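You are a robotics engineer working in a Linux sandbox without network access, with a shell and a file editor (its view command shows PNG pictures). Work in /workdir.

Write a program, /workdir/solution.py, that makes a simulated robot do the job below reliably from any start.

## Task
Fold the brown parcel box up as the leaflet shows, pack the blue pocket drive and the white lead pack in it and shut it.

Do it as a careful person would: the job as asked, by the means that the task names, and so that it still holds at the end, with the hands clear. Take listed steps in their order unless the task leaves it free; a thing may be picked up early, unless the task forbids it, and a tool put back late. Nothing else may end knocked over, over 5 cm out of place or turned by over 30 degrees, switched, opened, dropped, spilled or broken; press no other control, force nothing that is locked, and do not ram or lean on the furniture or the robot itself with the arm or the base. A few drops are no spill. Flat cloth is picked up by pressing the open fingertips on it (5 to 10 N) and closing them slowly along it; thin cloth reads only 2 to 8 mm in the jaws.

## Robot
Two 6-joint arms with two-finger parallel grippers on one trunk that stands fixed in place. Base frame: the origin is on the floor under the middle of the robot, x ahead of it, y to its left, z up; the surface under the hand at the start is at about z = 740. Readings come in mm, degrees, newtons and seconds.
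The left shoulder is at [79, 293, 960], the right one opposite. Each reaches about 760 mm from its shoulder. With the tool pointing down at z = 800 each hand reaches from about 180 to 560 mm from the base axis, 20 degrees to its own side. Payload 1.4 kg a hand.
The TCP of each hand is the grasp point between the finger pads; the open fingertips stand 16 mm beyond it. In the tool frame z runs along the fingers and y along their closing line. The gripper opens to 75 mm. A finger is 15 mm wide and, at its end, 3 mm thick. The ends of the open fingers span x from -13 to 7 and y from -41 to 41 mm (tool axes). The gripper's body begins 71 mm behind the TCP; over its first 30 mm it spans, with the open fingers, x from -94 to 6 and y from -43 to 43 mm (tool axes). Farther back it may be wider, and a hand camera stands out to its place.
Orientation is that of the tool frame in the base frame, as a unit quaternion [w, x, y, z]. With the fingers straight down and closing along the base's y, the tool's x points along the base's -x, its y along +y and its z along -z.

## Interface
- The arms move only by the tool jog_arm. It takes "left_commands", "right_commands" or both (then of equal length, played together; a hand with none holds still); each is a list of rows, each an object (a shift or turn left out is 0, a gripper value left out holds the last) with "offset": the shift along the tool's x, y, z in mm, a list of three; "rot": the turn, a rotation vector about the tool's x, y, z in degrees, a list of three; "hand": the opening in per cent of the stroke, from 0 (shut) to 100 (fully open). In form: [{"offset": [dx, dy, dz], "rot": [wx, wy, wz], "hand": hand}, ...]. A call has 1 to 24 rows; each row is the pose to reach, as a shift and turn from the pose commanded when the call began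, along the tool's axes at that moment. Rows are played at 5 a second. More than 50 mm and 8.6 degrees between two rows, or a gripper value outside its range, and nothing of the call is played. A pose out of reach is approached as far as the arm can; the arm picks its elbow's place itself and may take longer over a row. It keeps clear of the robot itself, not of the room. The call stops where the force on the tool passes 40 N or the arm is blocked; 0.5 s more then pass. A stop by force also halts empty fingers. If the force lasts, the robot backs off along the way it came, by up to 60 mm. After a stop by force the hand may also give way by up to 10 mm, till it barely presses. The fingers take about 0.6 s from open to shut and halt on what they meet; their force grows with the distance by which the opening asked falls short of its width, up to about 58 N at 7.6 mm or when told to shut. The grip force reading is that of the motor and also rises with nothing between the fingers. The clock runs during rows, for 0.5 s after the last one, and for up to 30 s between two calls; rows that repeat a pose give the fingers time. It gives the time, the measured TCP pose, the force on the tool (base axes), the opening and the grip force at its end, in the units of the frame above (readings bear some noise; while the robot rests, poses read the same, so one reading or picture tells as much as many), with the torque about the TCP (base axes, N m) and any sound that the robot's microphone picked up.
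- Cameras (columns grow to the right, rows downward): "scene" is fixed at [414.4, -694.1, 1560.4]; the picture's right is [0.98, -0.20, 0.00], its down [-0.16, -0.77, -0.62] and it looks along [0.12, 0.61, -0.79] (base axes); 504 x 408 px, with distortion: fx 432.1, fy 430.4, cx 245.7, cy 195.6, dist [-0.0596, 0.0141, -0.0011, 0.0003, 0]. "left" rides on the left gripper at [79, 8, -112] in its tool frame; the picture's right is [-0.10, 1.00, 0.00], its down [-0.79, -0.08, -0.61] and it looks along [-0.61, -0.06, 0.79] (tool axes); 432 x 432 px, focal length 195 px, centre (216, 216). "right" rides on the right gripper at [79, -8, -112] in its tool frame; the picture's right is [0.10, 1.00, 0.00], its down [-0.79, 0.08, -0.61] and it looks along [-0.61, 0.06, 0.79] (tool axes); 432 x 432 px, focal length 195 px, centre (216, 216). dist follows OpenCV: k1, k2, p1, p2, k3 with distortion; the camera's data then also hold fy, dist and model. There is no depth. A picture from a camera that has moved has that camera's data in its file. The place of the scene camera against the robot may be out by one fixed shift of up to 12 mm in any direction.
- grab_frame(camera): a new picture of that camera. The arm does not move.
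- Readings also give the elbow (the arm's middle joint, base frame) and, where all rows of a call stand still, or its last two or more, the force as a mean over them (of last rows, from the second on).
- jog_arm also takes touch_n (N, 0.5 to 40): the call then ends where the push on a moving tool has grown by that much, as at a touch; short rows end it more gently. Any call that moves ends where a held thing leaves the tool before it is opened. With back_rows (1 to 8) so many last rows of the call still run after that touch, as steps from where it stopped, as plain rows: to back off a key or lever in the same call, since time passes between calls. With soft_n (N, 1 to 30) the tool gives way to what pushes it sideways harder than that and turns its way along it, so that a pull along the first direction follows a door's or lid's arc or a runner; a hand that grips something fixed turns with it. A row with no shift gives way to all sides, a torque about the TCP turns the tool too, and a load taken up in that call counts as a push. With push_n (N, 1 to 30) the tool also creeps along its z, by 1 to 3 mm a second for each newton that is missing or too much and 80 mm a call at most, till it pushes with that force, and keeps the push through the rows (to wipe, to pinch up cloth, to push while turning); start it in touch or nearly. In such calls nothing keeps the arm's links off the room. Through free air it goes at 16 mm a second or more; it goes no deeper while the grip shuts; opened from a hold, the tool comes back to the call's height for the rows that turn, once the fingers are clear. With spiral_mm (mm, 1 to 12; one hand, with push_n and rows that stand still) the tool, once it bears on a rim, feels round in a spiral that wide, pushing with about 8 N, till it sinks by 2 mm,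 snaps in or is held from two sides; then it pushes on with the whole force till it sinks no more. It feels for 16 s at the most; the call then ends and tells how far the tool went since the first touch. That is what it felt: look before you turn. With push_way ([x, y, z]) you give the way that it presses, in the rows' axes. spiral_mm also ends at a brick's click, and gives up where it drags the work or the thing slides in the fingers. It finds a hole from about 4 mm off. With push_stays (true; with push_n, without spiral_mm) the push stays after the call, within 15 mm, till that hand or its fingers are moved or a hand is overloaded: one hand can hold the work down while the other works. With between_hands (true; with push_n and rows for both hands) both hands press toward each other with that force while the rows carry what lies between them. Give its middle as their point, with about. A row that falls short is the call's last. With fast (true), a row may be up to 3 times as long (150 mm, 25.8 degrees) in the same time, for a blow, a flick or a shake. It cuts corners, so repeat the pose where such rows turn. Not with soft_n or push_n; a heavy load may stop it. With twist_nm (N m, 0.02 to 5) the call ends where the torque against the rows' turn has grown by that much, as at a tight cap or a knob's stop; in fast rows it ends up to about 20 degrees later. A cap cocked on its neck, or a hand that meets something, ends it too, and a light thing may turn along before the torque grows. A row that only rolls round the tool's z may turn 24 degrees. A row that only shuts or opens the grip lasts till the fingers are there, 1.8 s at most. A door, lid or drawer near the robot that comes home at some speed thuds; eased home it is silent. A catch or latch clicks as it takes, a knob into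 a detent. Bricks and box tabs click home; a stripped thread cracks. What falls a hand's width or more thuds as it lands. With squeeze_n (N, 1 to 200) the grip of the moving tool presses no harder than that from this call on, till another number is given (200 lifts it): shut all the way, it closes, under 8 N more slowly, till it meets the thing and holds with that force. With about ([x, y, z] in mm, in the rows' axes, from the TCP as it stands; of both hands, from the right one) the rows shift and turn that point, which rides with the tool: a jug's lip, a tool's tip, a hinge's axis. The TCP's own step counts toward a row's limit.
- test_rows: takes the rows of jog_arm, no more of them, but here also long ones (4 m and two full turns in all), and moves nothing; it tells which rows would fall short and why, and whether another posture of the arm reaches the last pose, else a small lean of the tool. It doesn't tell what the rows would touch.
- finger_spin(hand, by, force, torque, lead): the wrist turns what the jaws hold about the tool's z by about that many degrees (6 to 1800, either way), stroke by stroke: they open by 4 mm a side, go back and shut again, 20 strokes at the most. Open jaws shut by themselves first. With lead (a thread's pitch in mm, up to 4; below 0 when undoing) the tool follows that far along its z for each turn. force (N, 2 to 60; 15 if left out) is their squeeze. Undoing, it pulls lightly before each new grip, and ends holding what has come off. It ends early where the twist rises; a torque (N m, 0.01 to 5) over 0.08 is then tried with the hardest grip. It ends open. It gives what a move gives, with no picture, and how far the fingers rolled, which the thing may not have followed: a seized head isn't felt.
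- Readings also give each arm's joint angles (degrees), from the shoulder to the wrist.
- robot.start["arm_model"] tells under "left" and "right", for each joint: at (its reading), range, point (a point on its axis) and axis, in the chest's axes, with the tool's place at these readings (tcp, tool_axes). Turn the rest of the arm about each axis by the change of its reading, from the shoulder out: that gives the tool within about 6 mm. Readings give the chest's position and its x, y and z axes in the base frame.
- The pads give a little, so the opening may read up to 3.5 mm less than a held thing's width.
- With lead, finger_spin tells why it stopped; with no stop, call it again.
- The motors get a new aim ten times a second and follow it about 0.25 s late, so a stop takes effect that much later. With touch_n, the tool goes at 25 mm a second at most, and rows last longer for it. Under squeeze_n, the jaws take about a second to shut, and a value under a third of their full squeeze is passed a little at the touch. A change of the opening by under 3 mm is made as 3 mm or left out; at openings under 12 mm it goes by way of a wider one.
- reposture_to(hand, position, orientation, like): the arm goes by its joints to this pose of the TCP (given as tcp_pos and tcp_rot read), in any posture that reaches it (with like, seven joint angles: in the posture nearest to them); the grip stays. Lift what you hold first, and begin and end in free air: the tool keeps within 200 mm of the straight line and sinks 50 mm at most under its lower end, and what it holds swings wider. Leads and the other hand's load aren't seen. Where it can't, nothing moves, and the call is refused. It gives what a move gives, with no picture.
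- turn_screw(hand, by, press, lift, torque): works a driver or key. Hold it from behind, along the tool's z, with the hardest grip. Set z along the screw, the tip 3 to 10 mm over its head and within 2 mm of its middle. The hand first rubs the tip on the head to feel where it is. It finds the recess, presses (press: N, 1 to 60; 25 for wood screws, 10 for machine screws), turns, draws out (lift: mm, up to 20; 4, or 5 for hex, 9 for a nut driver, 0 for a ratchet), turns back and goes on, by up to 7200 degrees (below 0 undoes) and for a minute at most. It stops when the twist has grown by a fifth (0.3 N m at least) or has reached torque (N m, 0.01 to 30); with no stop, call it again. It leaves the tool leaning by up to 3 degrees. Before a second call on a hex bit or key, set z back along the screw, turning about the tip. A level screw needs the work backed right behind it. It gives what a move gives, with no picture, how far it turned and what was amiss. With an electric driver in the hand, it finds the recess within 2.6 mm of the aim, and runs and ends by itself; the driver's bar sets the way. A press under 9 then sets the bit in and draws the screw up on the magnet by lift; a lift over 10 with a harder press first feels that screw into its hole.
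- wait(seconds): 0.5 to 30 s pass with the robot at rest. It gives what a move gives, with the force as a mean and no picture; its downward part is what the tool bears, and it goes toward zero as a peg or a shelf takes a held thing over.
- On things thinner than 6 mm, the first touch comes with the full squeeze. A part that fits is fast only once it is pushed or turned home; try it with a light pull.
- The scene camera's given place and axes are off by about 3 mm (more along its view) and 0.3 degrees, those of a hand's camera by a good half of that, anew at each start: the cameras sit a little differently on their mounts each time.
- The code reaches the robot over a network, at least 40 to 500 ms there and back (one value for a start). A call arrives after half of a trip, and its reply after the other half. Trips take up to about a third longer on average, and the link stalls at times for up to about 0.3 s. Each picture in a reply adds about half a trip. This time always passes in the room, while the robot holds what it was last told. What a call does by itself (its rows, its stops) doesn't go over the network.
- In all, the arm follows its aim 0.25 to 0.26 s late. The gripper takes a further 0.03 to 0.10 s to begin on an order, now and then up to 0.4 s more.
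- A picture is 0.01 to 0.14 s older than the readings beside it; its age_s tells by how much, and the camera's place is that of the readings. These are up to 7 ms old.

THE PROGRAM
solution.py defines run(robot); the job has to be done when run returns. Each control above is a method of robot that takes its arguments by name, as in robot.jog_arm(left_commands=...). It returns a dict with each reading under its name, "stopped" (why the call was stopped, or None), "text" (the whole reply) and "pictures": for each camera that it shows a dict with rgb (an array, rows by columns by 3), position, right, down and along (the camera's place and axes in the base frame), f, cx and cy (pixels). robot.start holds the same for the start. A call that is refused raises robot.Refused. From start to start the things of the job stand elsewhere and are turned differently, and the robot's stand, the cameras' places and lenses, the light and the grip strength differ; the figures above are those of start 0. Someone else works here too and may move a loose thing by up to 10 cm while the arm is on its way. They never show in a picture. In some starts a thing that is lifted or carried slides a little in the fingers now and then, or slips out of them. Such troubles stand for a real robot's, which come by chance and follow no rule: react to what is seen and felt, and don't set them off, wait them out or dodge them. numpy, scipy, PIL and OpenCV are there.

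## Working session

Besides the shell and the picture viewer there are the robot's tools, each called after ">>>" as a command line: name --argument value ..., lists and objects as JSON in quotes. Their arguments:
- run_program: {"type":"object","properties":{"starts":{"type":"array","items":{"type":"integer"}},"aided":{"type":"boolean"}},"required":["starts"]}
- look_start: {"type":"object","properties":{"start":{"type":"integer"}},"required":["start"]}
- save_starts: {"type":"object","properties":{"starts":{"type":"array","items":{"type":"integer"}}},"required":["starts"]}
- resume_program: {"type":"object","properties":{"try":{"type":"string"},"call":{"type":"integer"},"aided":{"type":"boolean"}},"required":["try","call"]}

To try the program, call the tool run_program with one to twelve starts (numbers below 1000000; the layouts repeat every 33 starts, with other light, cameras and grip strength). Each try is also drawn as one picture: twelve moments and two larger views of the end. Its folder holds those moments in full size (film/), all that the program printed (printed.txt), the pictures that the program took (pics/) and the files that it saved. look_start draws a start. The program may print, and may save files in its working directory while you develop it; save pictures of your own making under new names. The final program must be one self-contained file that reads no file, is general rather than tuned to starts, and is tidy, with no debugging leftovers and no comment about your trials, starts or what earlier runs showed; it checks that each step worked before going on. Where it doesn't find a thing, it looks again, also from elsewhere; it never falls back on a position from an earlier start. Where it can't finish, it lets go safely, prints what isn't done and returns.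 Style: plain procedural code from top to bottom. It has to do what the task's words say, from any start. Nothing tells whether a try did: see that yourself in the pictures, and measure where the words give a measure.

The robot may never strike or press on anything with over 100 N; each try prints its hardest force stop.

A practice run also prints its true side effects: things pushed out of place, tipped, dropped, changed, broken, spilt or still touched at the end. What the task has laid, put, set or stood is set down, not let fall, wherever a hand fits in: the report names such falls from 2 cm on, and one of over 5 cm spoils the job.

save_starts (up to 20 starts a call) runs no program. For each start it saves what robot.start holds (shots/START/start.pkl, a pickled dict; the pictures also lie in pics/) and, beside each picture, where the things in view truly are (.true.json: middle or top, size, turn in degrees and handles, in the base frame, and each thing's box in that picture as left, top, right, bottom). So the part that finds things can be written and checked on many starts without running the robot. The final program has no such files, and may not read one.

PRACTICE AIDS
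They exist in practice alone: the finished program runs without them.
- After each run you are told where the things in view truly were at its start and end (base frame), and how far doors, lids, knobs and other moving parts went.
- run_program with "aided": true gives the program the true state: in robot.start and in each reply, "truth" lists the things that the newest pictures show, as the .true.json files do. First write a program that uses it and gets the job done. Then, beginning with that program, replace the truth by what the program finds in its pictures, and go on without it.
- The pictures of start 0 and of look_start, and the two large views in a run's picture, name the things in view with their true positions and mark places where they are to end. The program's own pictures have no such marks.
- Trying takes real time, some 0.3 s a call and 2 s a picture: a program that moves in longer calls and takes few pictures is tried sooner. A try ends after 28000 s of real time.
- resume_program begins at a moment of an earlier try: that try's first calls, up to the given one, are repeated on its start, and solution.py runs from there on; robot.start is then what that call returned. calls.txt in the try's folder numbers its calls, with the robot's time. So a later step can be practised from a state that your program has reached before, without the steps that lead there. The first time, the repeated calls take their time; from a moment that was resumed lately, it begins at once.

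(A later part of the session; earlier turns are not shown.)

```bash
cd /workdir; cat f/c_vision.py f/d_motion.py
```

```text
# ---------------------------------------------------------------- seeing

def new_view(picture):
    """A picture with its camera's pose and a mask for each colour, told apart from the table's own hue."""
    rgb = picture['rgb'].astype(np.float32)
    light = np.log(cv2.GaussianBlur(rgb, (0, 0), 0.7) + 4)
    red, blue, bright = light[..., 0] - light[..., 1], light[..., 2] - light[..., 1], light[..., 1]
    top = (red < -0.25) & (np.abs(blue) < 0.25) & (bright > 4)
    usual = [np.median(part[top]) for part in (red, blue, bright)] if top.sum() > 500 else (-0.36, 0.0, 4.8)
    red, blue, bright = red - usual[0], blue - usual[1], bright - usual[2]
    white = (np.abs(red - 0.33) < 0.17) & (np.abs(blue) < 0.18) & (bright > 0.15)
    green = (blue < -0.17) & (red < 0.3) & (bright > -0.3)
    drive = ((blue > 0.22) & (red < 0.35) & (bright > -1.5)).astype(np.uint8)
    for patch in cv2.findContours(drive, cv2.RETR_EXTERNAL, cv2.CHAIN_APPROX_SIMPLE)[0]:
        cv2.fillConvexPoly(drive, cv2.convexHull(patch), 1)
    masks = dict(table=(np.abs(red) < 0.16) & (np.abs(blue) < 0.16) & (bright > -1.1),
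                 card=(red > 0.42) & (red < 0.8) & (blue < -0.14) & (blue > -0.8) & (red - blue > 0.64),
                 blue=drive, white=(white | green) & (drive == 0))
    u, _, vt = np.linalg.svd(np.column_stack([picture['right'], picture['down'], picture['along']]))
    lens = {key: picture[key] for key in ('f', 'fy', 'cx', 'cy', 'dist') if key in picture}
    return dict(lens, rgb=rgb, bright=bright, pose=frame(picture['position'], u @ vt),
                **{name: mask.astype(np.float32) for name, mask in masks.items()})


def pixels(view, points):
    """Pixel places of points given in the camera's frame."""
    depth = np.maximum(points[..., 2], 1.0)
    x, y = points[..., 0] / depth, points[..., 1] / depth
    if 'dist' in view:
        k1, k2, p1, p2, k3 = view['dist']
        r = np.minimum(x * x + y * y, 1.5)
        g = 1 + k1 * r + k2 * r**2 + k3 * r**3
        x, y = x * g + 2 * p1 * x * y + p2 * (r + 2 * x * x), y * g + p1 * (r + 2 * y * y) + 2 * p2 * x * y
    return np.stack([view['f'] * x + view['cx'], view.get('fy', view['f']) * y + view['cy']], -1)


def sample(image, uv):
    """The image's values at rows of pixel places; 0 outside it."""
    if uv.size == 0:
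        return np.zeros(uv.shape[:-1] + image.shape[2:], np.float32)
    uv = np.clip(uv, -9, 9999).astype(np.float32)
    return cv2.remap(image, uv[..., 0], uv[..., 1], cv2.INTER_LINEAR, borderMode=cv2.BORDER_CONSTANT)


CELL = 4.0
CORNER = np.array([60.0, -840.0])
CELLS = (220, 360)


def top_view(views, colour, height=0.0):
    """Which cells of the table show that colour in one of the views."""
    cells = CORNER + CELL * lattice(range(CELLS[0]), range(CELLS[1]))
    points = np.column_stack([cells, np.full(len(cells), TABLE + height)]).reshape(*CELLS, 3)
    return np.max([sample(view[colour], pixels(view, at(inv(view['pose']), points))) for view in views], 0)


def find_anywhere(views, thing):
    """The place where the flat thing's shape best matches its colour, seen from above, and how well (to 1)."""
    own, table = top_view(views, thing['colour'], thing['thick']), top_view(views, 'table', thing['thick'])
    offsets = lattice(*[around(360 if thing['angles'] else 80, CELL)] * 2)
    size, best = int(np.sqrt(len(offsets))), (-np.inf, None)
    for heading in range(0, 360 if thing['angles'] else 180, 5):
        cell = np.clip(offsets @ turn(Z, heading)[:2, :2] * 2 + 700, 0, 1399).astype(int)
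        shape = (thing['chart'][cell[:, 1], cell[:, 0]] < 255).astype(np.float32).reshape(size, size)
        ring = cv2.dilate(shape, np.ones((9, 9))) - shape
        shape, ring = shape / shape.sum(), ring / ring.sum()
        score = (cv2.filter2D(own, -1, shape - ring, borderType=cv2.BORDER_CONSTANT)
                 + cv2.filter2D(table, -1, ring - shape, borderType=cv2.BORDER_CONSTANT)) / 2
        peak = np.unravel_index(score.argmax(), CELLS)
        if score[peak] > best[0]:
            best = (score[peak], np.array([*(CORNER + CELL * np.array(peak)), heading]))
    return best[1], best[0]


def outline_in(view, thing, V, frames):
    """The edge points with nothing of the thing behind them: which, where on their panels, pixels and normals."""
    def seen(points):
        return pixels(view, at(V, placed(frames, thing['owner'], points)))

    points, normals = thing['points'], thing['normals']
    middle = seen(points)
    across = unit((seen(points + np.cross(Z, normals)) - middle)[:, ::-1] * (1, -1))
    across *= np.sign(dot(seen(points + normals) - middle, across))[:, None]
    points = points + np.outer(np.sign(dot(seen(points + Z) - middle, across)), Z) * thing['thick'] / 2
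    uv, ahead = seen(points), at(V, placed(frames, thing['owner'], points))
    beside = ahead + np.pad(across, ((0, 0), (0, 1))) * ahead[:, 2:] * 2.5 / view['f']
    clear = cast(thing, frames, inv(V)[:3, 3], beside @ V[:3, :3], range(len(frames)))[1] < 0
    keep = clear & (ahead[:, 2] > 20) & (uv > 6).all(1) & (uv < np.array(view['bright'].shape[::-1]) - 7).all(1)
    return np.nonzero(keep)[0], points[keep], uv[keep], across[keep]


def edges_near(view, colour, uv, across, reach):
    """How many pixels off each point that colour gives way to the table's, and whether it does at all."""
    steps = np.arange(-reach - 3, reach + 3.01, 0.5)
    line = uv[:, None] + steps[:, None] * across[:, None]
    own, table, rgb = sample(view[colour], line), sample(view['table'], line), sample(view['rgb'], line)
    inside = np.maximum(own[:, :-12], own[:, 2:-10])
    outside = np.maximum(table[:, 12:], table[:, 10:-2])
    hue = rgb - rgb.mean(-1, keepdims=True)
    change = np.linalg.norm(hue[:, 4:-8] - hue[:, 8:-4], axis=-1)
    score = change * (inside > 0.6) * (outside > 0.6) * (1 - 0.5 * np.abs(steps[6:-6]) / reach)
    best, rows = score.argmax(1), np.arange(len(uv))
    window = hue[rows[:, None], best[:, None] + np.arange(13)]
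    first, last = window[:, :3].mean(1, keepdims=True), window[:, -3:].mean(1, keepdims=True)
    share = np.clip(dot(window - last, first - last) / (dot(first - last, first - last) + 1e-6), 0, 1)
    return steps[best] + (share.sum(1) - 0.5) / 2, score[rows, best] > 3


def search_place(views, thing, reach, swing):
    """Shifts the thing to where its outline best parts its colour from the table's, in ever finer steps."""
    frames = panel_frames(thing, thing['angles'])
    while reach > 4:
        step = max(reach / 8, 2.0)
        shifts = lattice(around(reach, step), around(reach, step), around(swing, max(swing / 6, 0.7)))
        poses = on_table(thing['place'] + shifts, thing['flip'])
        score = -np.linalg.norm(shifts * (1, 1, 3), axis=1) / reach
        for view in views:
            which = outline_in(view, thing, inv(view['pose']) @ pose_of(thing), frames)[0][::2]
            V = inv(view['pose']) @ poses
            for side in (1, -1):
                points = thing['points'][which] + side * (step + 1) * thing['normals'][which]
                ahead = placed(frames, thing['owner'][which], points) @ V[:, :3, :3].transpose(0, 2, 1) + V[:, None, :3, 3]
                score += side * sample(view['table'] - view[thing['colour']], pixels(view, ahead)).sum(1)
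        thing['place'] = thing['place'] + shifts[score.argmax()]
        reach, swing = reach / 5, swing / 4


def search_crease(views, box, name, low, high):
    """Sets a crease to the angle that best explains where card is seen and how its faces are shaded."""
    names = list(box['panels'])
    moving = [names.index(name)]
    moving += [k for k in range(len(names)) if box['panels'][names[k]][0] == name]
    moving += [k for k in range(len(names)) if box['panels'][names[k]][0] in [names[m] for m in moving[1:]]]
    angles, step = np.linspace(low, high, min(21, int(high - low) + 2), retstep=True)
    choices = [panel_frames(box, {**box['angles'], name: angle}) for angle in angles]
    cost = 0.01 * (angles - box['angles'][name])**2
    for view in views:
        row, column = np.nonzero((view['card'] + view['table'])[::2, ::2])
        card, bright = view['card'][::2, ::2][row, column] > 0, view['bright'][::2, ::2][row, column]
        C = inv(pose_of(box)) @ view['pose']
        rays = np.column_stack([2 * column - view['cx'], 2 * row - view['cy'], 0 * row + view['f']]) @ C[:3, :3].T
        near = np.max([cast(box, frames, C[:3, 3], rays, moving)[1] for frames in choices[::2]], 0) >= 0
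        rays, card, bright = rays[near], card[near], bright[near]
        behind, fixed = cast(box, choices[0], C[:3, 3], rays, set(range(len(names))) - set(moving))
        for i, frames in enumerate(choices):
            depth, face = cast(box, frames, C[:3, 3], rays, moving)
            face = np.where(depth < behind, face, fixed) + 1
            shade = np.bincount(face, bright * card) / (np.bincount(face, card) + 1e-6)
            unlike = np.minimum(((bright - shade[face]) / 0.4)**2, 0.7)
            cost[i] += np.where(card == (face > 0), unlike * card, 1.0).sum()
    box['angles'][name] = angles[cost.argmin()]
    if step > 1.5:
        search_crease(views, box, name, box['angles'][name] - step, box['angles'][name] + step)


def fit_outline(views, thing, reaches, loose=None, place_spread=20.0, camera_spread=(0.12, 0.6)):
    """Fits the thing's place, the loose creases (name: spread) and the cameras' errors to the edges in the views.

    Gives the share of the outline that lies where it should, the thing's pose in each camera, and the slopes."""
    names = list(loose or {})
    n = 3 + len(names)
    spread = np.concatenate([np.array([1, 1, 0.4]) * place_spread, [loose[name] for name in names],
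                             np.tile(np.repeat(camera_spread, 3), len(views))])
    place, angles = thing['place'], thing['angles']

    def state(x):
        x = x * spread
        B = on_table(place + x[:3], thing['flip'])
        bent = {**angles, **{name: angles[name] + change for name, change in zip(names, x[3:n])}}
        cameras = [frame(e[3:], turn(e[:3])) @ inv(view['pose']) @ B for view, e in zip(views, x[n:].reshape(-1, 6))]
        return place + x[:3], bent, panel_frames(thing, bent), cameras

    def misfit(x):
        _, _, frames, cameras = state(x)
        errors = [dot(pixels(view, at(V, placed(frames, owner, points))) - found, across)
                  for view, V, (owner, points, found, across) in zip(views, cameras, matches)]
        errors = np.concatenate(errors) / soft
        return np.concatenate([np.sign(errors) * np.sqrt(np.log1p(errors**2)) * soft, x * 0.7])

    x = np.zeros(len(spread))
    for reach in reaches:
        _, _, frames, cameras = state(x)
        matches, soft, right, wrong = [], max(reach / 5, 0.7), 0, 0
        for view, V in zip(views, cameras):
            which, points, uv, across = outline_in(view, thing, V, frames)
            off, found = edges_near(view, thing['colour'], uv, across, reach)
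            matches.append((thing['owner'][which][found], points[found], (uv + off[:, None] * across)[found], across[found]))
            beside = uv[:, None] + np.array([[-3.0], [3.0]]) * across[:, None]
            astray = (sample(view['table'], beside)[:, 0] > 0.5) | (sample(view[thing['colour']], beside)[:, 1] > 0.5)
            right, wrong = right + (found & (np.abs(off) < 2)).sum(), wrong + (astray & ~found).sum()
        result = least_squares(misfit, x, max_nfev=5)
        x = result.x
    thing['place'], thing['angles'], _, cameras = state(x)
    return right / (right + wrong + 5), cameras, result.jac / spread
# ---------------------------------------------------------------- moving

def call(name, **arguments):
    try:
        reply = getattr(S['robot'], name)(**arguments)
    except S['robot'].Refused as refusal:
        raise Failed(f'a call was refused ({refusal})')
    if name != 'grab_frame':
        S['reply'] = reply
    S['clicks'] += str(reply.get('heard', '')).count('click')
    return reply


def play(moves, mm=40.0, rest=1, **options):
    """Runs the hands through their lists of (commanded pose, jaws) together, in rows of mm at the most."""
    rows = {hand: [(S['command'][hand], S['jaws'][hand])] for hand in moves}
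    for i in range(max(map(len, moves.values())) + rest):
        legs = {hand: (rows[hand][-1], path[min(i, len(path) - 1)]) for hand, path in moves.items()}
        n = int(max(max(np.divide(apart(a[0], b[0]), (mm, 8.2))) for a, b in legs.values())) + 1
        for hand, (a, b) in legs.items():
            rows[hand] += [(blend(a[0], b[0], t), a[1] + t * (b[1] - a[1])) for t in np.arange(1, n + 1) / n]
    rows = {hand: path[1:] for hand, path in rows.items()}
    while all(rows.values()):
        for hand, path in rows.items():
            steps = [(inv(S['command'][hand]) @ T, jaws) for T, jaws in path[:24]]
            options[hand + '_commands'] = [dict(offset=D[:3, 3].tolist(), rot=turn_vector(D[:3, :3]).tolist(),
                                                hand=float(np.clip(100 * jaws / OPEN, 0, 100))) for D, jaws in steps]
        reply = call('jog_arm', **options)
        stop = reply['stopped'] or ''
        row = re.search(r'row (\d+)', stop)
        done = int(row.group(1)) if row else len(steps)
        short = max([0.0] + [float(n) for n in re.findall(r'short by ([\d.]+) mm', reply['text'])])
        for hand, path in rows.items():
            S['command'][hand], S['jaws'][hand] = path[done - 1]
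            if stop or short > 10 or 'push_n' in options:
                S['command'][hand] = read_pose(reply, hand)
            rows[hand] = path[done:] or (path[-1:] if stop else [])
        if short > 10:
            raise Failed('a pose was out of reach')
        if stop and ('left the tool' not in stop or S['carrying']):
            raise Failed(stop)


def follow(paths, mm=40.0, rest=1, **options):
    """Runs the hands through waypoints given in the box's frame."""
    B = pose_of(S['box'])
    follow_in_room({hand: [moved(B, point) for point in path] for hand, path in paths.items()}, mm, rest, **options)


def follow_in_room(paths, mm=40.0, rest=1, **options):
    play({hand: [(command_for(hand, point), point['jaws']) for point in path] for hand, path in paths.items()},
         mm, rest, **options)


def trust_reading(hand):
    """In free air the hand stands near its command; where it does not, the command is not what it was taken for."""
    read = read_pose(S['reply'], hand)
    distance, angle = apart(read, S['command'][hand])
    if distance > 5 or angle > 1.5:
        S['command'][hand] = read


def travel(hand, waypoint):
    """Goes through free air to a waypoint in the room: by the joints, and without sinking on the way."""
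    for _ in range(2):
        trust_reading(hand)
        ends = [S['command'][hand], command_for(hand, waypoint)]
        if max(apart(*ends)) < 0.5 and S['jaws'][hand] == waypoint['jaws']:
            return
        start, end = (joints_for(hand, T)[0] for T in ends)
        n = int(max(np.abs(end - start).max() / 6, apart(*ends)[0] / 40)) + 2
        poses = [chain(hand, q)[2] for q in np.linspace(start, end, n)]
        for T, z in zip(poses, np.linspace(ends[0][2, 3], ends[1][2, 3], n)):
            T[2, 3] = max(T[2, 3], z)
        play({hand: [(T, waypoint['jaws']) for T in poses[1:]]}, 49)


def go_to(hand, waypoint):
    travel(hand, moved(pose_of(S['box']), waypoint))


def hand_now(hand):
    """The waypoint at which the hand stands."""
    T = true_pose(hand, read_pose(S['reply'], hand), S['fit'][hand])
    return touch(at(T, (-3, 0, TIP)), T[:3, :3], jaws=S['jaws'][hand])


def rise(hand, height):
    here = hand_now(hand)
    if here['point'][2] < TABLE + height - 5:
        follow_in_room({hand: [beside(here, Z * (TABLE + height - here['point'][2]))]}, 30)


def free_height():
    """A height at which a hand passes over all of the box."""
    return max(110.0, points_of(S['box'])[:, 2].max() + 40)


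def park(hand):
    spot = touch((300, 380 * SIDE[hand], TABLE + 190), tool_axes((-1, SIDE[hand], 0)), jaws=OPEN)
    if np.linalg.norm(hand_now(hand)['point'] - spot['point']) > 30:
        rise(hand, min(free_height(), 190))
        travel(hand, spot)


def other(hand):
    return HANDS[hand == 'left']


def back_off():
    """After a step went wrong: eases each hand's push, opens its fingers and draws it out along them."""
    S['carrying'] = False
    for hand in HANDS:
        here = hand_now(hand)
        jaws = min(S['reply'][hand + '_finger_gap'] + 12, OPEN)
        try:
            if here['point'][2] < TABLE + 100:
                out = unit(Z - here['pose'][:3, 2])
                follow_in_room({hand: [beside(here, out * d, jaws) for d in (0, 0, 0, 0, 10, 100)]}, 15)
            trust_reading(hand)
        except Failed as trouble:
            print(f'The {hand} hand did not get clear: {trouble}.')


def until(what, done, act, tries):
    """Acts and looks again till the step is seen to be done."""
    for left in range(tries, -1, -1):
        try:
            if done():
                return
            if left:
                act()
        except Failed as trouble:
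            print(f'{what}: {trouble}.')
            back_off()
    raise Failed(what + ' did not work')
```

```bash
cd /workdir; cat f/e_look.py f/f_place.py
```

```text
# ---------------------------------------------------------------- looking

def camera_at(hand, read, fit):
    return true_pose(hand, read, fit) @ S['camera'][hand] @ frame(fit[14:17], turn(fit[11:14]))


def shoot(camera):
    view = new_view(call('grab_frame', camera=camera)['pictures'][camera])
    if camera == 'scene':
        return dict(view, pose=S['camera']['scene'])
    read = view['pose'] @ inv(S['camera'][camera])
    return dict(view, hand=camera, read=read, pose=camera_at(camera, read, S['fit'][camera]))


def view_from(hand, point, side, height):
    """Takes a picture with the fingers over the point and the camera on that side, or from as near as the arm gets."""
    toward = unit((arm_base(hand) - point) * (1, 1, 0))
    options = [touch((*(point + shift * toward)[:2], TABLE + height), tool_axes(unit(side) + swing * toward, lean), jaws=OPEN)
               for shift in (0, 30, 60, 100, 150, 200, -40, -80) for swing in (0, 0.4, 1, 3) for lean in (22, 10, 32)]
    margins = reach_margin(hand, np.array([option['pose'] for option in options]))
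    rise(hand, min(height, free_height()))
    travel(hand, options[np.minimum(margins, 4).argmax()])
    return shoot(hand)


def find_blank():
    """Finds the flat blank with the scene camera, looking again with the arms drawn back where it is not clear."""
    box = S['box']
    for hand in (None,) + HANDS:
        if hand:
            park(hand)
        view = shoot('scene')
        box['place'], match = find_anywhere([view], box)
        if match > 0.4 and fit_outline([view], box, (6, 3, 3))[0] > 0.7:
            return view
    raise Failed('the blank was not found')


def calibration_poses(hand, count):
    """Poses from which the hand's camera sees the blank, as unlike one another in their joint angles as can be."""
    B, options = pose_of(S['box']), []
    for aim, swing, lean, roll, distance in lattice((-110, 0, 110, 210), range(0, 360, 30), (-20, 0, 20, 35),
                                                    (-30, 0, 30), (210, 260)):
        R = turn(Z, swing) @ turn(X, roll) @ tool_axes(X, lean)
        T = frame(at(B, (0, aim, 0)) - R @ (S['camera'][hand][:3, 3] + distance * unit((-0.15, 0, 1))), R)
        if at(T, (0, 0, TIP))[2] > TABLE + 65 and max(T[0, 3] - 20, at(T, WRIST_IN_TOOL)[0]) < min(B[0, 3] + 40, 500):
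            options.append(T)
    options = np.array(options)
    options = options[(reach_margin(hand, options) > 8) & (options[:, 0, 3] > 260)]
    q = joints_for(hand, options)[0] * (2, 1, 1, 1, 1.5, 0.6)
    chosen = [np.linalg.norm(q - q.mean(0), axis=1).argmin()]
    while len(chosen) < count:
        chosen.append(np.linalg.norm(q[:, None] - q[chosen], axis=2).min(1).argmax())
    chosen[1:] = sorted(chosen[1:], key=lambda k: q[k, 5])
    return [touch(at(T, (-3, 0, TIP)), T[:3, :3], jaws=OPEN) for T in options[chosen]]


def sight_blank(view, rough):
    """The blank's pose as the camera sees it, with the weights of its six parts; None where it is not seen well."""
    blank = dict(S['box'])
    search_place([view], blank, 80 if rough else 24, 12 if rough else 4)
    match, (V,), slopes = fit_outline([view], blank, (16, 10, 6, 3, 3) if rough else (8, 4, 3), None, 0.01, (5, 15))
    slopes = slopes[:, 3:]
    if match < 0.8 or len(slopes) < 60:
        return None
    spread, axes = np.linalg.eigh(np.linalg.inv(slopes.T @ slopes) * 0.25 + np.diag([0.1**2] * 3 + [0.5**2] * 3))
    return dict(hand=view['hand'], read=view['read'], V=V, weights=(axes / np.sqrt(spread)).T)


def fit_arms(sightings, rough_place):
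    """Fits both arms' errors and the blank's place to all sightings of it; gives how badly each one fits."""
    spread = np.concatenate([ARM_SPREAD, ARM_SPREAD, (8, 8, 0.5)])
    mean = np.concatenate([ARM_MEAN, ARM_MEAN, rough_place])

    def parts(x):
        values = mean + x * spread
        return dict(left=values[:17], right=values[17:34]), values[34:]

    def misfit(x):
        fits, place = parts(x)
        errors = []
        for one in sightings:
            E = inv(camera_at(one['hand'], one['read'], fits[one['hand']])) @ on_table(place) @ inv(one['V'])
            errors.append(one['weights'] @ np.concatenate([turn_vector(E[:3, :3]), E[:3, 3]]))
        return np.concatenate(errors + [x])

    start = (np.concatenate([S['fit']['left'], S['fit']['right'], S['box']['place']]) - mean) / spread
    result = least_squares(misfit, least_squares(misfit, start, max_nfev=3).x, loss='soft_l1', f_scale=2, max_nfev=8)
    S['fit'], S['box']['place'] = parts(result.x)
    return np.linalg.norm(result.fun[:6 * len(sightings)].reshape(-1, 6), axis=1)


def calibrate():
    """Learns where the hands truly are from pictures of the flat blank, which must lie still meanwhile."""
    box, sightings = S['box'], []
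    find_blank()
    rough_place = box['place']
    for hand in HANDS[::-1]:
        park(other(hand))
        for waypoint in calibration_poses(hand, 8):
            travel(hand, waypoint)
            known = sum(one['hand'] == hand for one in sightings)
            S['views'].append(shoot(hand))
            sighting = sight_blank(S['views'][-1], known < 3)
            if sighting:
                sightings.append(sighting)
                misfits = fit_arms(sightings, rough_place)
        park(hand)
        if sum(one['hand'] == hand for one in sightings) < 5:
            raise Failed(f'the {hand} camera saw too little of the blank')
    blank, view = dict(box, place=rough_place), shoot('scene')
    if fit_outline([view], blank, (6, 3))[0] < 0.6 or np.abs(blank['place'] - rough_place).max() > 4 or misfits.max() > 12:
        raise Failed('the blank was moved')
    S['camera']['scene'] = on_table(box['place']) @ inv(on_table(blank['place'])) @ S['camera']['scene']
    S['views'].append(dict(view, pose=S['camera']['scene']))
    S['calibrated'] = True


def follow_box(views, creases, reach):
    """Updates the box's place and those creases (name: least and greatest angle) from the views, if they fit."""
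    box = dict(S['box'], angles=dict(S['box']['angles']))
    search_place(views, box, reach, reach / 3)
    fit_outline(views, box, (5,), {name: 8.0 if name in creases else 2.0 for name in box['angles']})
    box['angles'] = dict(S['box']['angles'])
    for name, (low, high) in creases.items():
        search_crease(views, box, name, low, high)
    match = fit_outline(views, box, (4, 3), {name: 3.0 if name in creases else 1.5 for name in box['angles']})[0]
    if match > 0.78:
        S['box']['place'] = box['place']
        S['box']['angles'].update({name: box['angles'][name] for name in creases})
    return match > 0.78


def view_of_box(hand, y):
    B = pose_of(S['box'])
    return view_from(hand, at(B, (0, y, 0)), B[:3, 1] * (1 if hand == S['back hand'] else -1), free_height())


def look_at_box(spots, creases=None):
    """Looks from the spots (hand: y on the box); where the box is not found, from farther off and all around."""
    creases = creases or {}
    views = [view_of_box(hand, y) for hand, y in spots.items()]
    if follow_box(views, creases, 32):
        return
    for hand in HANDS:
        park(hand)
    B = pose_of(S['box'])
    views = [shoot('scene')] + [view_from(hand, B[:3, 3] + 170 * SIDE[hand] * Y, SIDE[hand] * Y, 200) for hand in HANDS]
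    search_place(views, S['box'], 130, 45)
    for hand in HANDS:
        park(hand)
    everything = {name: (angle - 20, angle + 20) for name, angle in S['box']['angles'].items() if angle > 5}
    if not follow_box(views[1:] + [view_of_box(hand, y) for hand, y in spots.items()], {**everything, **creases}, 32):
        raise Failed('the box was not made out')


SURVEY = [('left', (420, 330)), ('left', (440, 130)), ('right', (420, -130)), ('right', (420, -400))]


def survey_view(hand, spot):
    return view_from(hand, np.array([*spot, TABLE]), SIDE[hand] * Y, 200)


def spot_item(item, views):
    """Takes the item's place from the view that shows it best, if one does."""
    place, match = max((find_anywhere([view], item) for view in views), key=lambda found: found[1])
    item['place'] = place if match > 0.55 else None
    return match > 0.55


def find_item(item):
    """Looks for an item, on the table or on the card, from one spot after another."""
    for hand, spot in SURVEY[:2] + [('left', (520, 200)), ('left', (330, 230)), ('left', (420, 0))] + SURVEY[2:]:
        park(other(hand))
        views = [survey_view(hand, spot), shoot('scene')]
        if spot_item(item, [dict(view, table=view['table'] + view['card']) for view in views]):
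            return
    raise Failed(f"the {item['name']} was not found")


def survey():
    """Finds the items, and charts how far each cell is from the table's rim and from what stands on the table."""
    for view in S['views']:
        if 'hand' in view:
            view['pose'] = camera_at(view['hand'], view['read'], S['fit'][view['hand']])
    views = []
    for hand, spot in SURVEY:
        park(other(hand))
        views.append(survey_view(hand, spot))
    free = (top_view(S['views'] + views, 'table') > 0.7).astype(np.uint8)
    for item in S['items']:
        if not spot_item(item, views[:2] + S['views'][-1:]):
            find_item(item)
    for thing in [S['box']] + S['items']:
        cells = (at(pose_of(thing), thing['points'])[:, :2] - CORNER) / CELL
        for k in range(len(thing['panels'])):
            cv2.fillConvexPoly(free, cv2.convexHull(cells[thing['owner'] == k, ::-1].astype(np.int32)), 1)
    free = cv2.morphologyEx(cv2.morphologyEx(free, cv2.MORPH_CLOSE, np.ones((9, 9))), cv2.MORPH_OPEN, np.ones((9, 9)))
    patches = cv2.connectedComponents(free)[1]
    free = (patches == np.bincount(patches[free > 0]).argmax()).astype(np.uint8)
    in_front = (free.cumsum(0) == 0) & (free.sum(0) > 25)
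    for name, inside in (('footing', free), ('room', free | in_front)):
        inward, outward = (cv2.distanceTransform(part, cv2.DIST_L2, 5) for part in (inside, 1 - inside))
        S[name] = (inward - outward) * CELL
    S['views'] = []


def charted(name, points):
    cell = np.clip((points[..., :2] - CORNER) / CELL + 0.5, 0, np.array(CELLS) - 1).astype(int)
    return S[name][cell[..., 0], cell[..., 1]]
# ---------------------------------------------------------------- where the box has to lie

def spread_over(frames, points):
    return points @ frames[:, :3, :3].transpose(0, 2, 1) + frames[:, None, :3, 3]


def gap_to(item, points):
    """How far points in the room are from the item, seen from above."""
    return (np.abs(at(inv(pose_of(item)), points)[..., :2]) - item['half']).max(-1)


def swept_points(job):
    """Points of the box and of the hands during a job (hand: waypoints), in the box's frame."""
    points = [points_of(S['box'])]
    for path in job.values():
        for waypoint in path[::3] + path[-1:]:
            tips = [(0, s * (waypoint['jaws'] / 2 + 5), TIP) for s in MARK]
            points.append(at(waypoint['pose'], np.vstack([TOOL_CORNERS, tips])))
    return np.vstack(points)


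def job_margins(places, job, items):
    """For each place of the box, the least margin of a job: in reach, in room, and in table under what is pressed."""
    box = S['box']
    B = on_table(places, box['flip'])
    points = swept_points(job)
    spots = spread_over(B, points)
    pressed = [point['point'] for path in job.values() for point in path if point['push'][2] < -7]
    margins = [(charted('room', spots) + 0.3 * points[:, 2] - 6).min(1) / 3, (charted('footing', B[:, :3, 3]) - 25) / 3]
    margins += [(gap_to(item, spots[:, points[:, 2] < 30]) - 8).min(1) / 3 for item in items if not item['floor']]
    if pressed:
        margins.append(charted('footing', spread_over(B, np.array(pressed))).min(1) / 3)
    for hand, path in job.items():
        poses = np.array([point['pose'] for point in path[::3] + path[-1:]]) @ np.diag([1, box['flip'], 1, 1])
        margins.append(reach_margin(hand, B[:, None] @ poses).min(1))
    if len(job) > 1:
        margins.append(15 - np.abs(wrapped(places[:, 2] - 90 - 90 * box['flip'])))
    return np.min(margins, 0)


def place_distance(places, place):
    return np.hypot(np.linalg.norm(places[:, :2] - place[:2], axis=1), 3 * wrapped(places[:, 2] - place[2]))


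def square_places(swing):
    return lattice(range(300, 530, 8), range(-300, 110, 12), 90 + 90 * S['box']['flip'] + around(swing, 6))


def choose_home(jobs):
    """The place that best suits all the jobs for two hands; one that is clear of the items if there is such."""
    places = square_places(6)
    places = places[np.abs(places[:, 1]) < 140]
    cost = 0.012 * place_distance(places, np.array([390, -80, 90 + 90 * S['box']['flip']]))
    for items in (S['items'], []):
        margins = np.array([job_margins(places, job, items) for job in jobs])
        best = (np.minimum(margins, 5).mean(0) + np.minimum(margins.min(0), 5) - cost).argmax()
        if margins[:, best].min() > 3:
            break
    S['home'] = places[best]


def drag(options, shift):
    """Presses with the best of the options (hand, waypoint in the room) and slides what lies under the fingers."""
    def worth(option):
        hand, start = option
        trailing = (at(start['pose'], WRIST_IN_TOOL) - start['point']) @ unit(shift)
        ends = [start, beside(start, shift), beside(start, 70 * Z)]
        return min(reach_margin(hand, np.array([end['pose'] for end in ends])).min(), 6, trailing + 25,
                   charted('footing', np.array([end['point'] for end in ends])).min() / 6)

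    hand, start = max(options, key=worth)
    if worth((hand, start)) < 0:
        return None
    park(other(hand))
    rise(hand, free_height())
    travel(hand, beside(start, 70 * Z))
    follow_in_room({hand: [beside(start, z * Z) for z in (10, 2)]}, 20)
    path = [beside(start, 2 * Z)] * 2 + [beside(start, shift + 2 * Z)]
    follow_in_room({hand: path}, 12, push_n=5, push_way=(start['pose'][:3, :3].T @ -Z).tolist())
    rise(hand, 70)
    return hand


def drag_blank(place):
    B, shift = pose_of(S['box']), np.array([*(place - S['box']['place'])[:2], 0])
    options = [(hand, touch(at(B, (x, y, CARD)), tool_axes(side * B[:3, 1], lean), jaws=OPEN))
               for lean in (0, 20) for x in (0, -35, 35) for y in (40, 0, 110, 190, -50)
               for hand in HANDS[::-1] for side in MARK]
    for share in (1.12, 0.7, 0.4):
        hand = drag(options, shift * share)
        if hand:
            S['box']['place'] = S['box']['place'] + 0.88 * share * shift
            return hand
    raise Failed('the blank cannot be reached')


def carry_box(place):
    """Pinches a raised side wall and slides the box by it as far toward the place as the arm reaches."""
    box, options = S['box'], []
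    change = np.append((place - box['place'])[:2], wrapped(place[2] - box['place'][2]))
    for share, lean, y, s, out, h in lattice((1, 0.7, 0.4), (0, 20), (0, -25, 25), (1, -1), (1, -1), (1, 0)):
        angle = box['angles']['side' + MARK[s]]
        if angle > 40:
            pinch = touch((s * HALF_X, y, 27), tool_axes(out * Y, lean))
            over = beside(pinch, (30 * s * cos(angle), 0, 0), 38)
            poses = on_table(box['place'] + np.outer(np.linspace(0, share, 8), change), box['flip'])
            path = [moved(B, beside(pinch, 2 * Z)) for B in poses]
            ends = [[moved(B, beside(over, z * Z)) for z in (60, 0)] for B in poses[[0, -1]]]
            margin = reach_margin(HANDS[int(h)], np.array([point['pose'] for point in path + ends[0] + ends[1]])).min()
            options.append((min(margin, 4) + 3 * share, margin, HANDS[int(h)], share, path, ends))
    _, margin, hand, share, path, ends = max(options, key=lambda option: option[0])
    if margin < 0:
        raise Failed('the box cannot be reached')
    park(other(hand))
    rise(hand, free_height())
    travel(hand, beside(ends[0][0], Z * (free_height() - 100)))
    follow_in_room({hand: ends[0]}, 25)
    follow_in_room({hand: [beside(path[0], -2 * Z)]}, 10, 2, squeeze_n=200)
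    follow_in_room({hand: path + [beside(path[-1], -2 * Z)]}, 20)
    box['place'] = box['place'] + share * change
    follow_in_room({hand: [beside(path[-1], -2 * Z, 8), ends[1][1], ends[1][1], ends[1][0]]}, 25)
    return hand


def ready_for(jobs):
    """Moves the box, if need be, to where one of these jobs can be done, and gives that job's number."""
    box = S['box']
    for moves in range(6):
        here = [job_margins(box['place'][None], job, S['items'])[0] for job in jobs]
        if max(here) >= 1.5:
            break
        walls = max(box['angles']['side+'], box['angles']['side-']) > 40
        places = square_places(30) if walls else lattice(range(290, 530, 8), range(-340, 110, 12), box['place'][2:])
        margins = np.max([job_margins(places, job, S['items']) for job in jobs], 0)
        cost = 0.012 * place_distance(places, S['home']) + 0.006 * place_distance(places, box['place'])
        best = (np.minimum(margins, 6) + 2 * np.minimum(margins, 2.5) - cost).argmax()
        if margins[best] < max(here) + 1 or moves == 5:
            break
        hand = carry_box(places[best]) if walls else drag_blank(places[best])
        look_at_box({hand: 90 * outward(hand)[1]})
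    if max(here) < -3:
        raise Failed('there is no place where the hands reach the box')
    return int(np.minimum(here, 6).argmax())


def outward(hand):
    """The way from the box to that hand's side of it, in the box's frame."""
    return Y if hand == S['back hand'] else -Y
```

```bash
cd /workdir; cat f/g_fold.py
```

```text
# ---------------------------------------------------------------- folding

# Creases that one hand folds alone: a point on it, the bearing of its panel, the panel's length, where to look from.
CREASES = {'side+': ((HALF_X, 0), 0, WALL, 70), 'side-': ((-HALF_X, 0), 180, WALL, 70),
           'wing+': ((WING_X, 220), 0, WING, 260), 'wing-': ((-WING_X, 220), 180, WING, 260),
           'flap': ((0, 283.5), 90, FLAP, 280)}


def crease_stroke(name, camera_side):
    """One fingertip pins the card inside the crease; the other takes the panel's edge and rolls it over that tip.

    Folded card springs back by half, so a stroke begins where the last one left the panel. Gives the way down,
    the roll and the way out."""
    point, heading, length, _ = CREASES[name]
    K, angle, press, most = frame((*point, 0), turn(Z, heading)), max(S['box']['angles'][name], 0), 15.0, 38.0
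    inset = 10 if angle < 4 else np.clip(67 - length * cos(angle), 8, length + 7)
    span = inset + length * cos(angle)
    wide = min(span + 7, OPEN)

    def pin(roll, gap, force, lift=0.0, jaws=None):
        R = turn(Y, -roll) @ tool_axes(camera_side * Y)
        return moved(K, touch((-inset, 0, CARD + lift), R, gap, -force * Z, -X, jaws=jaws))

    def gap_at(roll):
        folds = np.arange(angle, 100 + roll)
        along, up = inset + length * cos(folds), length * sin(folds) - 1.5
        miss = np.abs(up * cos(roll) - along * sin(roll) - (length * sin(angle) + span * sin(3) - 1.5))
        return (along * cos(roll) + up * sin(roll))[miss.argmin()] if len(folds) else span

    down = [pin(-3, wide, 0, lift) for lift in (55 + length * sin(angle), 15 + length * sin(angle), 17, 4, -1)]
    down += [pin(-3, wide, force) for force in (press / 2, press)]
    rolls = [-3.0] * 4 + list(np.linspace(-3, most, 9)[1:])
    gaps = [gap_at(roll) for roll in rolls]
    over = angle > 45
    least = 0.8 * inset if over else max(0.55 * inset, gaps[-1] - 25)
    if angle > 35:
        rolls, gaps = rolls + [most] * 3, gaps + list(np.linspace(gaps[-1], least, 4)[1:])
    roll = [pin(a, gap, press, jaws=max(gap - 12, least)) for a, gap in zip(rolls, gaps)]
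    roll.append(roll[-1])
    last, gap = most, gaps[-1]
    if over:
        folds = np.linspace(130, 174, 8)
        along, up = inset + 32 * cos(folds) + 1.5 * sin(folds), 32 * sin(folds) - 1.5 * cos(folds) - 1.5
        rolls, gaps = np.minimum(most, bearing(up, along)), np.hypot(along, up)
        flat = [pin(a, gap, press) for a, gap in zip(rolls, gaps)]
        roll, gap = roll + flat + flat[-1:] * 2 + flat[::-1], gaps[0]
    out = [pin(last - 20 * t, gap + t * (OPEN - gap), press * (1.15 - 0.95 * t)) for t in np.arange(1, 7) / 6]
    out += [pin(last - back, OPEN, 0, lift) for lift, back in ((4, 20), (25, 26), (55, 32), (90, 36))]
    return down, roll, out


def fold_alone(name, enough, tries):
    """Folds a side, a wing or the flap till it stays at that angle."""
    box, ways = S['box'], [(hand, side) for hand in (S['back hand'], S['front hand']) for side in (1, -1)]
    if name[:4] != 'side':
        ways = ways[:2]
    used = [ways[0][0], (box['angles'][name] - 5, box['angles'][name] + 5)]

    def done():
        hand, limits = used
        park(other(hand))
        creases = {name: limits}
        if name[:4] == 'side' and limits[1] > 90:
            creases.update({ear + name[4]: (-35, 8) for ear in ('front ear', 'back ear')})
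        look_at_box({hand: CREASES[name][3] * outward(hand)[1]}, creases)
        return box['angles'][name] >= enough

    def act():
        hand, side = ways[ready_for([{hand: sum(crease_stroke(name, side), [])} for hand, side in ways])]
        down, roll, out = crease_stroke(name, side)
        before = box['angles'][name]
        used[:] = hand, (max(before - 8, -2), min(before + 55, 102))
        park(other(hand))
        go_to(hand, down[0])
        follow({hand: down}, 25)
        follow({hand: roll + out}, squeeze_n=14)
        box['angles'][name] = np.interp(before, (0, 25, 45, 46, 90), (12, 50, 70, 84, 92))

    until(f'Folding the {name}', done, act, tries)


def hand_axes(hand, lean, roll=0.0):
    return turn(Y, roll) @ tool_axes(outward(hand), lean)


def hold_path(hand, y, force):
    """Closed fingers come down on the base and pin it."""
    return [touch((0, y, CARD + z), hand_axes(hand, 33), push=-f * Z, across=4)
            for z, f in ((90, 0), (50, 0), (15, 0), (4, 0), (0, 0), (0, force / 2), (0, force))]


def hold(hand, path):
    go_to(hand, path[0])
    follow({hand: path})


def let_go(hand, path):
    follow({hand: path[-3::-1]})


def ear_job(end, s):
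    """One hand clamps the side wall; the other swings its ear round and squeezes it back against that wall."""
    worker = S['front hand'] if end < 0 else S['back hand']
    holder, name, tilt = other(worker), ('front ear' if end < 0 else 'back ear') + MARK[s], 85.5
    up, R = np.array([s * cos(tilt), 0, sin(tilt)]), hand_axes(holder, 30 if s > 0 else 38, s * (90 - tilt))
    grip = np.array([s * HALF_X, 63 if end < 0 else -46, CARD / 2]) + 24 * up
    clamp = [touch(grip + z * up, R, jaws=jaws, push=-force * Z)
             for z, jaws, force in ((70, 37, 0), (30, 37, 0), (0, 37, 0), (0, 0, 0), (0, 0, 6), (0, 0, 12))]
    R = hand_axes(worker, 25) if s > 0 else hand_axes(worker, 27, 12)
    hinge = np.array([s * (HALF_X + 45 * cos(tilt)), end * EAR_Y, 28])

    def swing(angle, effort=1.0):
        along, off = np.array([-s * sin(angle), end * cos(angle), 0]), np.array([s * cos(angle), end * sin(angle), 0])
        point = hinge + 35 * along + (1.5 + 13 * max(cos(angle), 0) + 12 * abs(sin(angle))) * off
        gap = s * (hinge - point)[0] + 1.5
        if angle < 140:
            gap = np.clip(gap + np.interp(angle, (110, 140), (20, 0)), 20, OPEN)
        return touch(point, R, gap, -effort * np.interp(angle, (0, 90, 130, 145), (0, 2, 2.4, 0)) * off, -s * X)

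    start = min(S['box']['angles'][name], 60)
    first = swing(start - 18, 0)
    sweep = [beside(first, 50 * Z), beside(first, 20 * Z), first] + [swing(a) for a in np.arange(start, 100, 11)]
    squeeze = [swing(a) for a in np.linspace(105, 174, 8)]
    back = [swing(a, 0) for a in np.linspace(174, 70, 7)[1:]]
    return name, holder, worker, clamp, sweep, squeeze, back + [beside(back[-1], 50 * Z)]


def ear_needs(end, s):
    _, holder, worker, clamp, sweep, squeeze, back = ear_job(end, s)
    return {holder: clamp, worker: sweep + squeeze + back}


def look_with_both(creases=None, front=-130, back=130):
    look_at_box({S['front hand']: front, S['back hand']: back}, creases)


def fold_ear(end, s):
    box, name = S['box'], ear_job(end, s)[0]
    limits = [box['angles'][name] - 12, box['angles'][name] + 12]

    def done():
        side = box['angles']['side' + MARK[s]]
        look_with_both({name: limits, 'side' + MARK[s]: (side - 6, side + 6)})
        return box['angles'][name] >= 78

    def act():
        ready_for([ear_needs(end, s)])
        _, holder, worker, clamp, sweep, squeeze, back = ear_job(end, s)
        limits[:] = min(box['angles'][name], 40) - 15, 100
        make_room(worker)
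        go_to(holder, clamp[0])
        follow({holder: clamp[:3]}, 30)
        follow({holder: clamp[3:4] * 4 + clamp[4:]}, squeeze_n=200)
        go_to(worker, sweep[0])
        follow({worker: sweep})
        follow({worker: squeeze + squeeze[-1:] * 3 + back}, squeeze_n=20)
        box['angles'][name] = 83.0
        follow({holder: [clamp[3], beside(clamp[3], NONE, 20), clamp[2], clamp[2], clamp[0]]})

    until(f'Folding the {name}', done, act, 3)


def make_room(hand):
    """Keeps the hand on its own side of the box, so that the other one can come in."""
    if at(inv(pose_of(S['box'])), hand_now(hand)['point']) @ outward(hand) < 115:
        park(hand)


def across_axes(lean):
    """The jaws close along the box's y, the camera faces the robot, and the top leans to the box's front."""
    return turn(X, lean) @ tool_axes(X)


def across_touch(point, lean, gap=0.0, push=NONE, way=Y, jaws=None):
    return touch(point, across_axes(lean), gap, push, way, -2, jaws)


def frontward(angle):
    return np.array([0, -cos(angle), sin(angle)])


def on_front(wall, top, s):
    """The wall's crease, the middle of its top, and the point s mm down the outside of the inner wall."""
    foot = np.array([8, -HALF_Y, CARD / 2])
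    rim = foot + WALL * frontward(wall)
    edge, angle = rim + STRIP * frontward(wall + top), wall + 2 * top
    return foot, (rim + edge) / 2, edge + s * frontward(angle) + CARD / 2 * frontward(angle - 90)


def crease_moment(angle):
    return 6.8 * min(angle, 9 + 0.44 * (angle - 9))


def front_lift():
    """A finger's face takes the far edge of the flat front by friction and lifts it."""
    def at_edge(point, push=NONE):
        return across_touch(point, 12, OPEN, push, -Y)

    edge = on_front(0, 0, INNER)[2] * (1, 1, 0)
    path = [at_edge(edge - 9 * Y + z * Z) for z in (60, 20, 5)] + [at_edge(edge - 9 * Y, -3 * Z)]
    path += [at_edge(edge, force * Y - 3 * Z) for force in (0, 3, 6, 6, 6)]
    path += [at_edge(on_front(a, a / 3, INNER)[2], (0, 5 if a < 12 else 4, min(a / 4, 1.5)))
             for a in (0, 1, 2, 4, 7, 10, 14, 18, 22, 26, 30)]
    return path + [beside(path[-1], (0, -y, z)) for y, z in ((5, -5), (25, -12), (45, -12), (45, 30))]


def front_roll():
    """A fingertip rolls the front over the ears, the jaws squeeze its two walls together and set its tabs in.

    Gives the roll, the squeeze, the setting of the tabs and the last push on the wall's top."""
    start = float(np.clip(S['box']['angles']['front'], 6, 14))

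    def roll(wall, top, lean, gap, s=32):
        angle = wall + 2 * top
        foot, rim, point = on_front(wall, top, s)
        contact = on_front(wall, top, INNER)[2] if angle < 90 else point
        point = (contact - 14 * Z if angle < 90 else point) - np.interp(angle, (90, 120), (2, 0)) * Y
        point[2] = max(point[2], 7)
        if gap is None:
            return across_touch(point, lean, (point[1] + 83.1) / cos(lean), crease_moment(top) / s * cos(angle) * Z)
        levers = np.array([[(contact - hinge)[2], (hinge - contact)[1]] for hinge in (foot, rim)])
        moments = [crease_moment(wall) * min(1, (wall - start) / 20), crease_moment(top)]
        push = np.append(0, np.linalg.solve(levers.T @ levers + 16 * np.eye(2), levers.T @ moments))
        return across_touch(point, lean, gap, push + unit(foot - contact) * np.interp(angle, (60, 110), (4, 0)))

    def low(gap, z, down=0.0, out=0.0, jaws=None):
        return across_touch((8, gap - 83.1, z), 0, gap, (0, -out, -down), jaws=jaws)

    def on_top(z, down=0.0):
        return across_touch((8, -76, z), 0, push=-down * Z)

    first = roll(start, 0, 25, 0)
    over = [beside(first, (0, -15, z)) for z in (60, 30, 22, 15, 7, 0)] + [first] * 2
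    over += [roll(a, (a - start) / 2.4, 25, np.interp(a, (30, 54), (0, 60))) for a in np.linspace(start, 54, 11)]
    over += [roll(a, b, 25, 60) for a, b in np.linspace((60, 20), (82, 32), 7)]
    over += [roll(83, b, 25, 60) for b in np.linspace(35, 50, 6)]
    over += [roll(85, b, lean, 55) for b, lean in np.linspace((52, 24), (60, 20), 4)]
    squeeze = [roll(88, b, lean, None) for b, lean in np.linspace((62, 19), (70, 15), 4)]
    squeeze += [roll(90, b, lean, None, s) for b, lean, s in np.linspace((72, 13, 33), (84, 0, 38), 6)]
    squeeze += squeeze[-1:] * 3 + [low(*row) for row in ((22, 12, 2), (27, 9, 4), (28, 6, 6), (28, 5, 4), (28, 8, -1))]
    tabs = [low(gap, 9) for gap in (24, 20, 16)] + [low(9.7, 9, jaws=0)] * 6
    tabs += [low(9.7, 9, down, out, 0) for down, out in ((8, 0), (16, 0), (22, 0), (22, 0), (22, 3), (22, 6), (22, 6))]
    tabs += [low(9.7, 9, 16, 6, 12.5)] * 5 + [low(9.7, 7, 10, 6, 0)] * 5 + [low(gap, 6) for gap in (13, 20, 30, 45, 45)]
    tabs += [low(45, 76)]
    push = [on_top(70)] * 4 + [on_top(58), on_top(54), on_top(53, 5)] + [on_top(52, f) for f in (10, 10, 15, 15, 20, 20)]
    return over, squeeze, tabs, push + [on_top(52), on_top(90)]


def front_needs():
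    return {S['back hand']: hold_path(S['back hand'], 45, 18), S['front hand']: front_lift() + sum(front_roll(), [])}


def fold_front():
    box, front, back = S['box'], S['front hand'], S['back hand']
    pin = hold_path(back, 45, 18)

    def raised():
        look_with_both({'front': (-2, 30), 'inner': (-5, 25)}, -160)
        return box['angles']['front'] > 5

    def lift():
        ready_for([front_needs()])
        make_room(front)
        hold(back, pin)
        go_to(front, front_lift()[0])
        follow({front: front_lift()})
        box['angles']['front'] = 10.0
        let_go(back, pin)

    def locked():
        if box['angles']['front'] < 40:
            return False
        look_with_both({'front': (30, 96), 'top': (0, 100), 'inner': (20, 100)})
        return box['angles']['front'] > 82 and S['clicks'] >= 2

    def roll():
        ready_for([front_needs()])
        over, squeeze, tabs, push = front_roll()
        make_room(front)
        hold(back, pin)
        if box['angles']['front'] < 82:
            go_to(front, over[0])
            box['angles'].update(front=45.0, top=30.0, inner=50.0)
            follow({front: over})
            follow({front: squeeze}, squeeze_n=30)
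            follow({front: tabs}, squeeze_n=200)
        go_to(front, push[0])
        follow({front: push})
        if S['clicks']:
            box['angles'].update(front=90.0, top=90.0, inner=90.0)
        let_go(back, pin)

    until('Lifting the front', raised, lift, 4)
    until('Locking the front wall', locked, roll, 4)


def backward(angle):
    return np.array([0, cos(angle), sin(angle)])


def on_lid(wall, lid, s, off=0.0):
    """The point s mm along the lid and off mm outside it."""
    return np.array([0, HALF_Y, CARD / 2]) + WALL * backward(wall) + s * backward(wall + lid) + off * backward(wall + lid - 90)


def back_swing():
    """The flap is pinched, and back wall and lid swing up by it as one. Gives the way in, the swing and the way out."""
    angles = S['box']['angles']
    start = max(angles['back'], 0)

    def on_flap(wall, jaws=0.0, s=19):
        lid = min(0.25 * (wall - start) + angles['lid'], 10)
        angle = wall + lid + np.interp(wall, (start, start + 30, 84), (angles['flap'], 45, 25))
        push = (0.8 * backward(wall + lid + 90) + 2 * backward(wall + lid)) * min((wall - start) / 15, 1) * (jaws == 0)
        R = across_axes(angle - 90) @ turn(Y, -25)
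        return touch(on_lid(wall, lid, LID) + s * backward(angle), R, push=push, across=-2, jaws=jaws)

    swing = [on_flap(start)] * 4 + [on_flap(a) for a in np.linspace(start + 3, 84, 16)] + [on_flap(84)] * 2
    swing += [on_flap(a) for a in np.linspace(84, 36, 8)[1:]]
    return ([on_flap(start, 30, s) for s in (90, 45, 19)], swing,
            [on_flap(36, jaws, s) for jaws, s in ((15, 19), (40, 19), (40, 19), (40, 70))])


def back_needs():
    return {S['front hand']: hold_path(S['front hand'], -30, 15), S['back hand']: sum(back_swing(), [])}


def raise_back():
    box, front, back = S['box'], S['front hand'], S['back hand']
    pin, limits = hold_path(front, -30, 15), {'flap': (30, 90)}

    def done():
        look_with_both(limits, back=260)
        return box['angles']['back'] > 22

    def act():
        ready_for([back_needs()])
        way_in, swing, way_out = back_swing()
        limits.update(back=(-2, 50), lid=(-12, 25))
        limits['flap'] = limits.pop('flap')
        make_room(back)
        hold(front, pin)
        go_to(back, way_in[0])
        follow({back: way_in}, 25)
        follow({back: swing + way_out}, squeeze_n=200)
        box['angles'].update(back=31.0, lid=0.0, flap=50.0)
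        let_go(front, pin)

    until('Raising the back wall', done, act, 3)


def lid_push(angle, effort=1.0, off=0.0):
    """The back hand's waypoint for the lid at that angle to the table; late on, its other finger backs the wall."""
    angles = S['box']['angles']
    start = min(angles['back'] + angles['lid'], 60)
    wall = np.interp(angle, (start, 102), (min(angles['back'], start), 90.5))
    point = on_lid(wall, angle - wall, np.interp(angle, (70, 105), (125, 66)), 1.5 + off + np.interp(angle, (30, 70), (18, 0)))
    push = effort * np.interp(angle, (start, start + 20, 100, 110), (0, 0.7, 1, 2.5)) * backward(angle + 90)
    lean = np.interp(angle, (120, 152, 168, 180), (-50, -35, -25, -22.5))
    R = across_axes(lean) @ turn(Y, np.interp(angle, (70, 120), (-15, 0)))
    return touch(point, R, np.interp(angle, (100, 125), (0, OPEN)), push, -Y, -2)


def lid_moves():
    """The stages of shutting the lid, each as hand: waypoints."""
    front, back, angles = S['front hand'], S['back hand'], S['box']['angles']
    start, rest = min(angles['back'] + angles['lid'], 60), min(angles['flap'], 75)

    def on_strip(z, force=0.0, y=-77):
        return across_touch((0, y, z), 52, push=(0, 0.3 * force, -force))

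    def on_flap(lid, flap, off=0.0):
        point = on_lid(90.5, lid - 90.5, LID) + 28 * backward(lid + flap) + (3.5 + off) * backward(lid + flap - 90)
        return across_touch(point, 52, push=0.13 * max(flap - rest, 0) * backward(lid + flap + 90))

    first, last = lid_push(start, 0, 8), lid_push(180, 0)
    together = np.linspace(152, 169, 9)
    return [{front: [on_strip(100), on_strip(65), on_strip(56), on_strip(52, 5), on_strip(52, 10), on_strip(52, 10)]},
            {back: [beside(first, (0, 100, 90)), beside(first, (0, 70, 10)), beside(first, (0, 35, 5)), first]
             + [lid_push(a) for a in np.linspace(start, 150, 36)[1:]]},
            {front: [on_strip(52), on_strip(60, 0, -85), on_strip(75, 0, -115), on_strip(125, 0, -125), on_flap(150, rest, 12)]
             + [on_flap(150, a) for a in np.linspace(rest, 108, 10)] + [on_flap(150, 108)]},
            {front: [on_flap(a, 108) for a in together] + [on_flap(169, 108)], back: [lid_push(a) for a in together]},
            {front: [on_strip(60, 0, -80), on_strip(80, 0, -120), on_strip(100, 0, -150)]},
            {back: [lid_push(a) for a in (171, 173, 175, 177, 178, 179, 179, 179)] + [last]
             + [beside(last, (0, y, z)) for y, z in ((4, 3), (9, 15), (15, 30), (40, 90))]}]


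def lid_needs():
    return {hand: sum((stage.get(hand, []) for stage in lid_moves()), []) for hand in HANDS}


def shut_lid():
    box, limits = S['box'], {}

    def done():
        look_with_both(limits, back=130 if limits else 260)
        return box['angles']['back'] + box['angles']['lid'] > 174

    def act():
        ready_for([lid_needs()])
        stages = lid_moves()
        make_room(S['back hand'])
        limits.update(back=(20, 96), lid=(0, 100))
        for k, stage in enumerate(stages):
            for hand, path in stage.items() if k < 2 else ():
                rise(hand, free_height())
                go_to(hand, path[0])
            follow(stage)
        box['angles'].update(back=89.0, lid=91.0, flap=90.0)

    until('Shutting the lid', done, act, 3)
```

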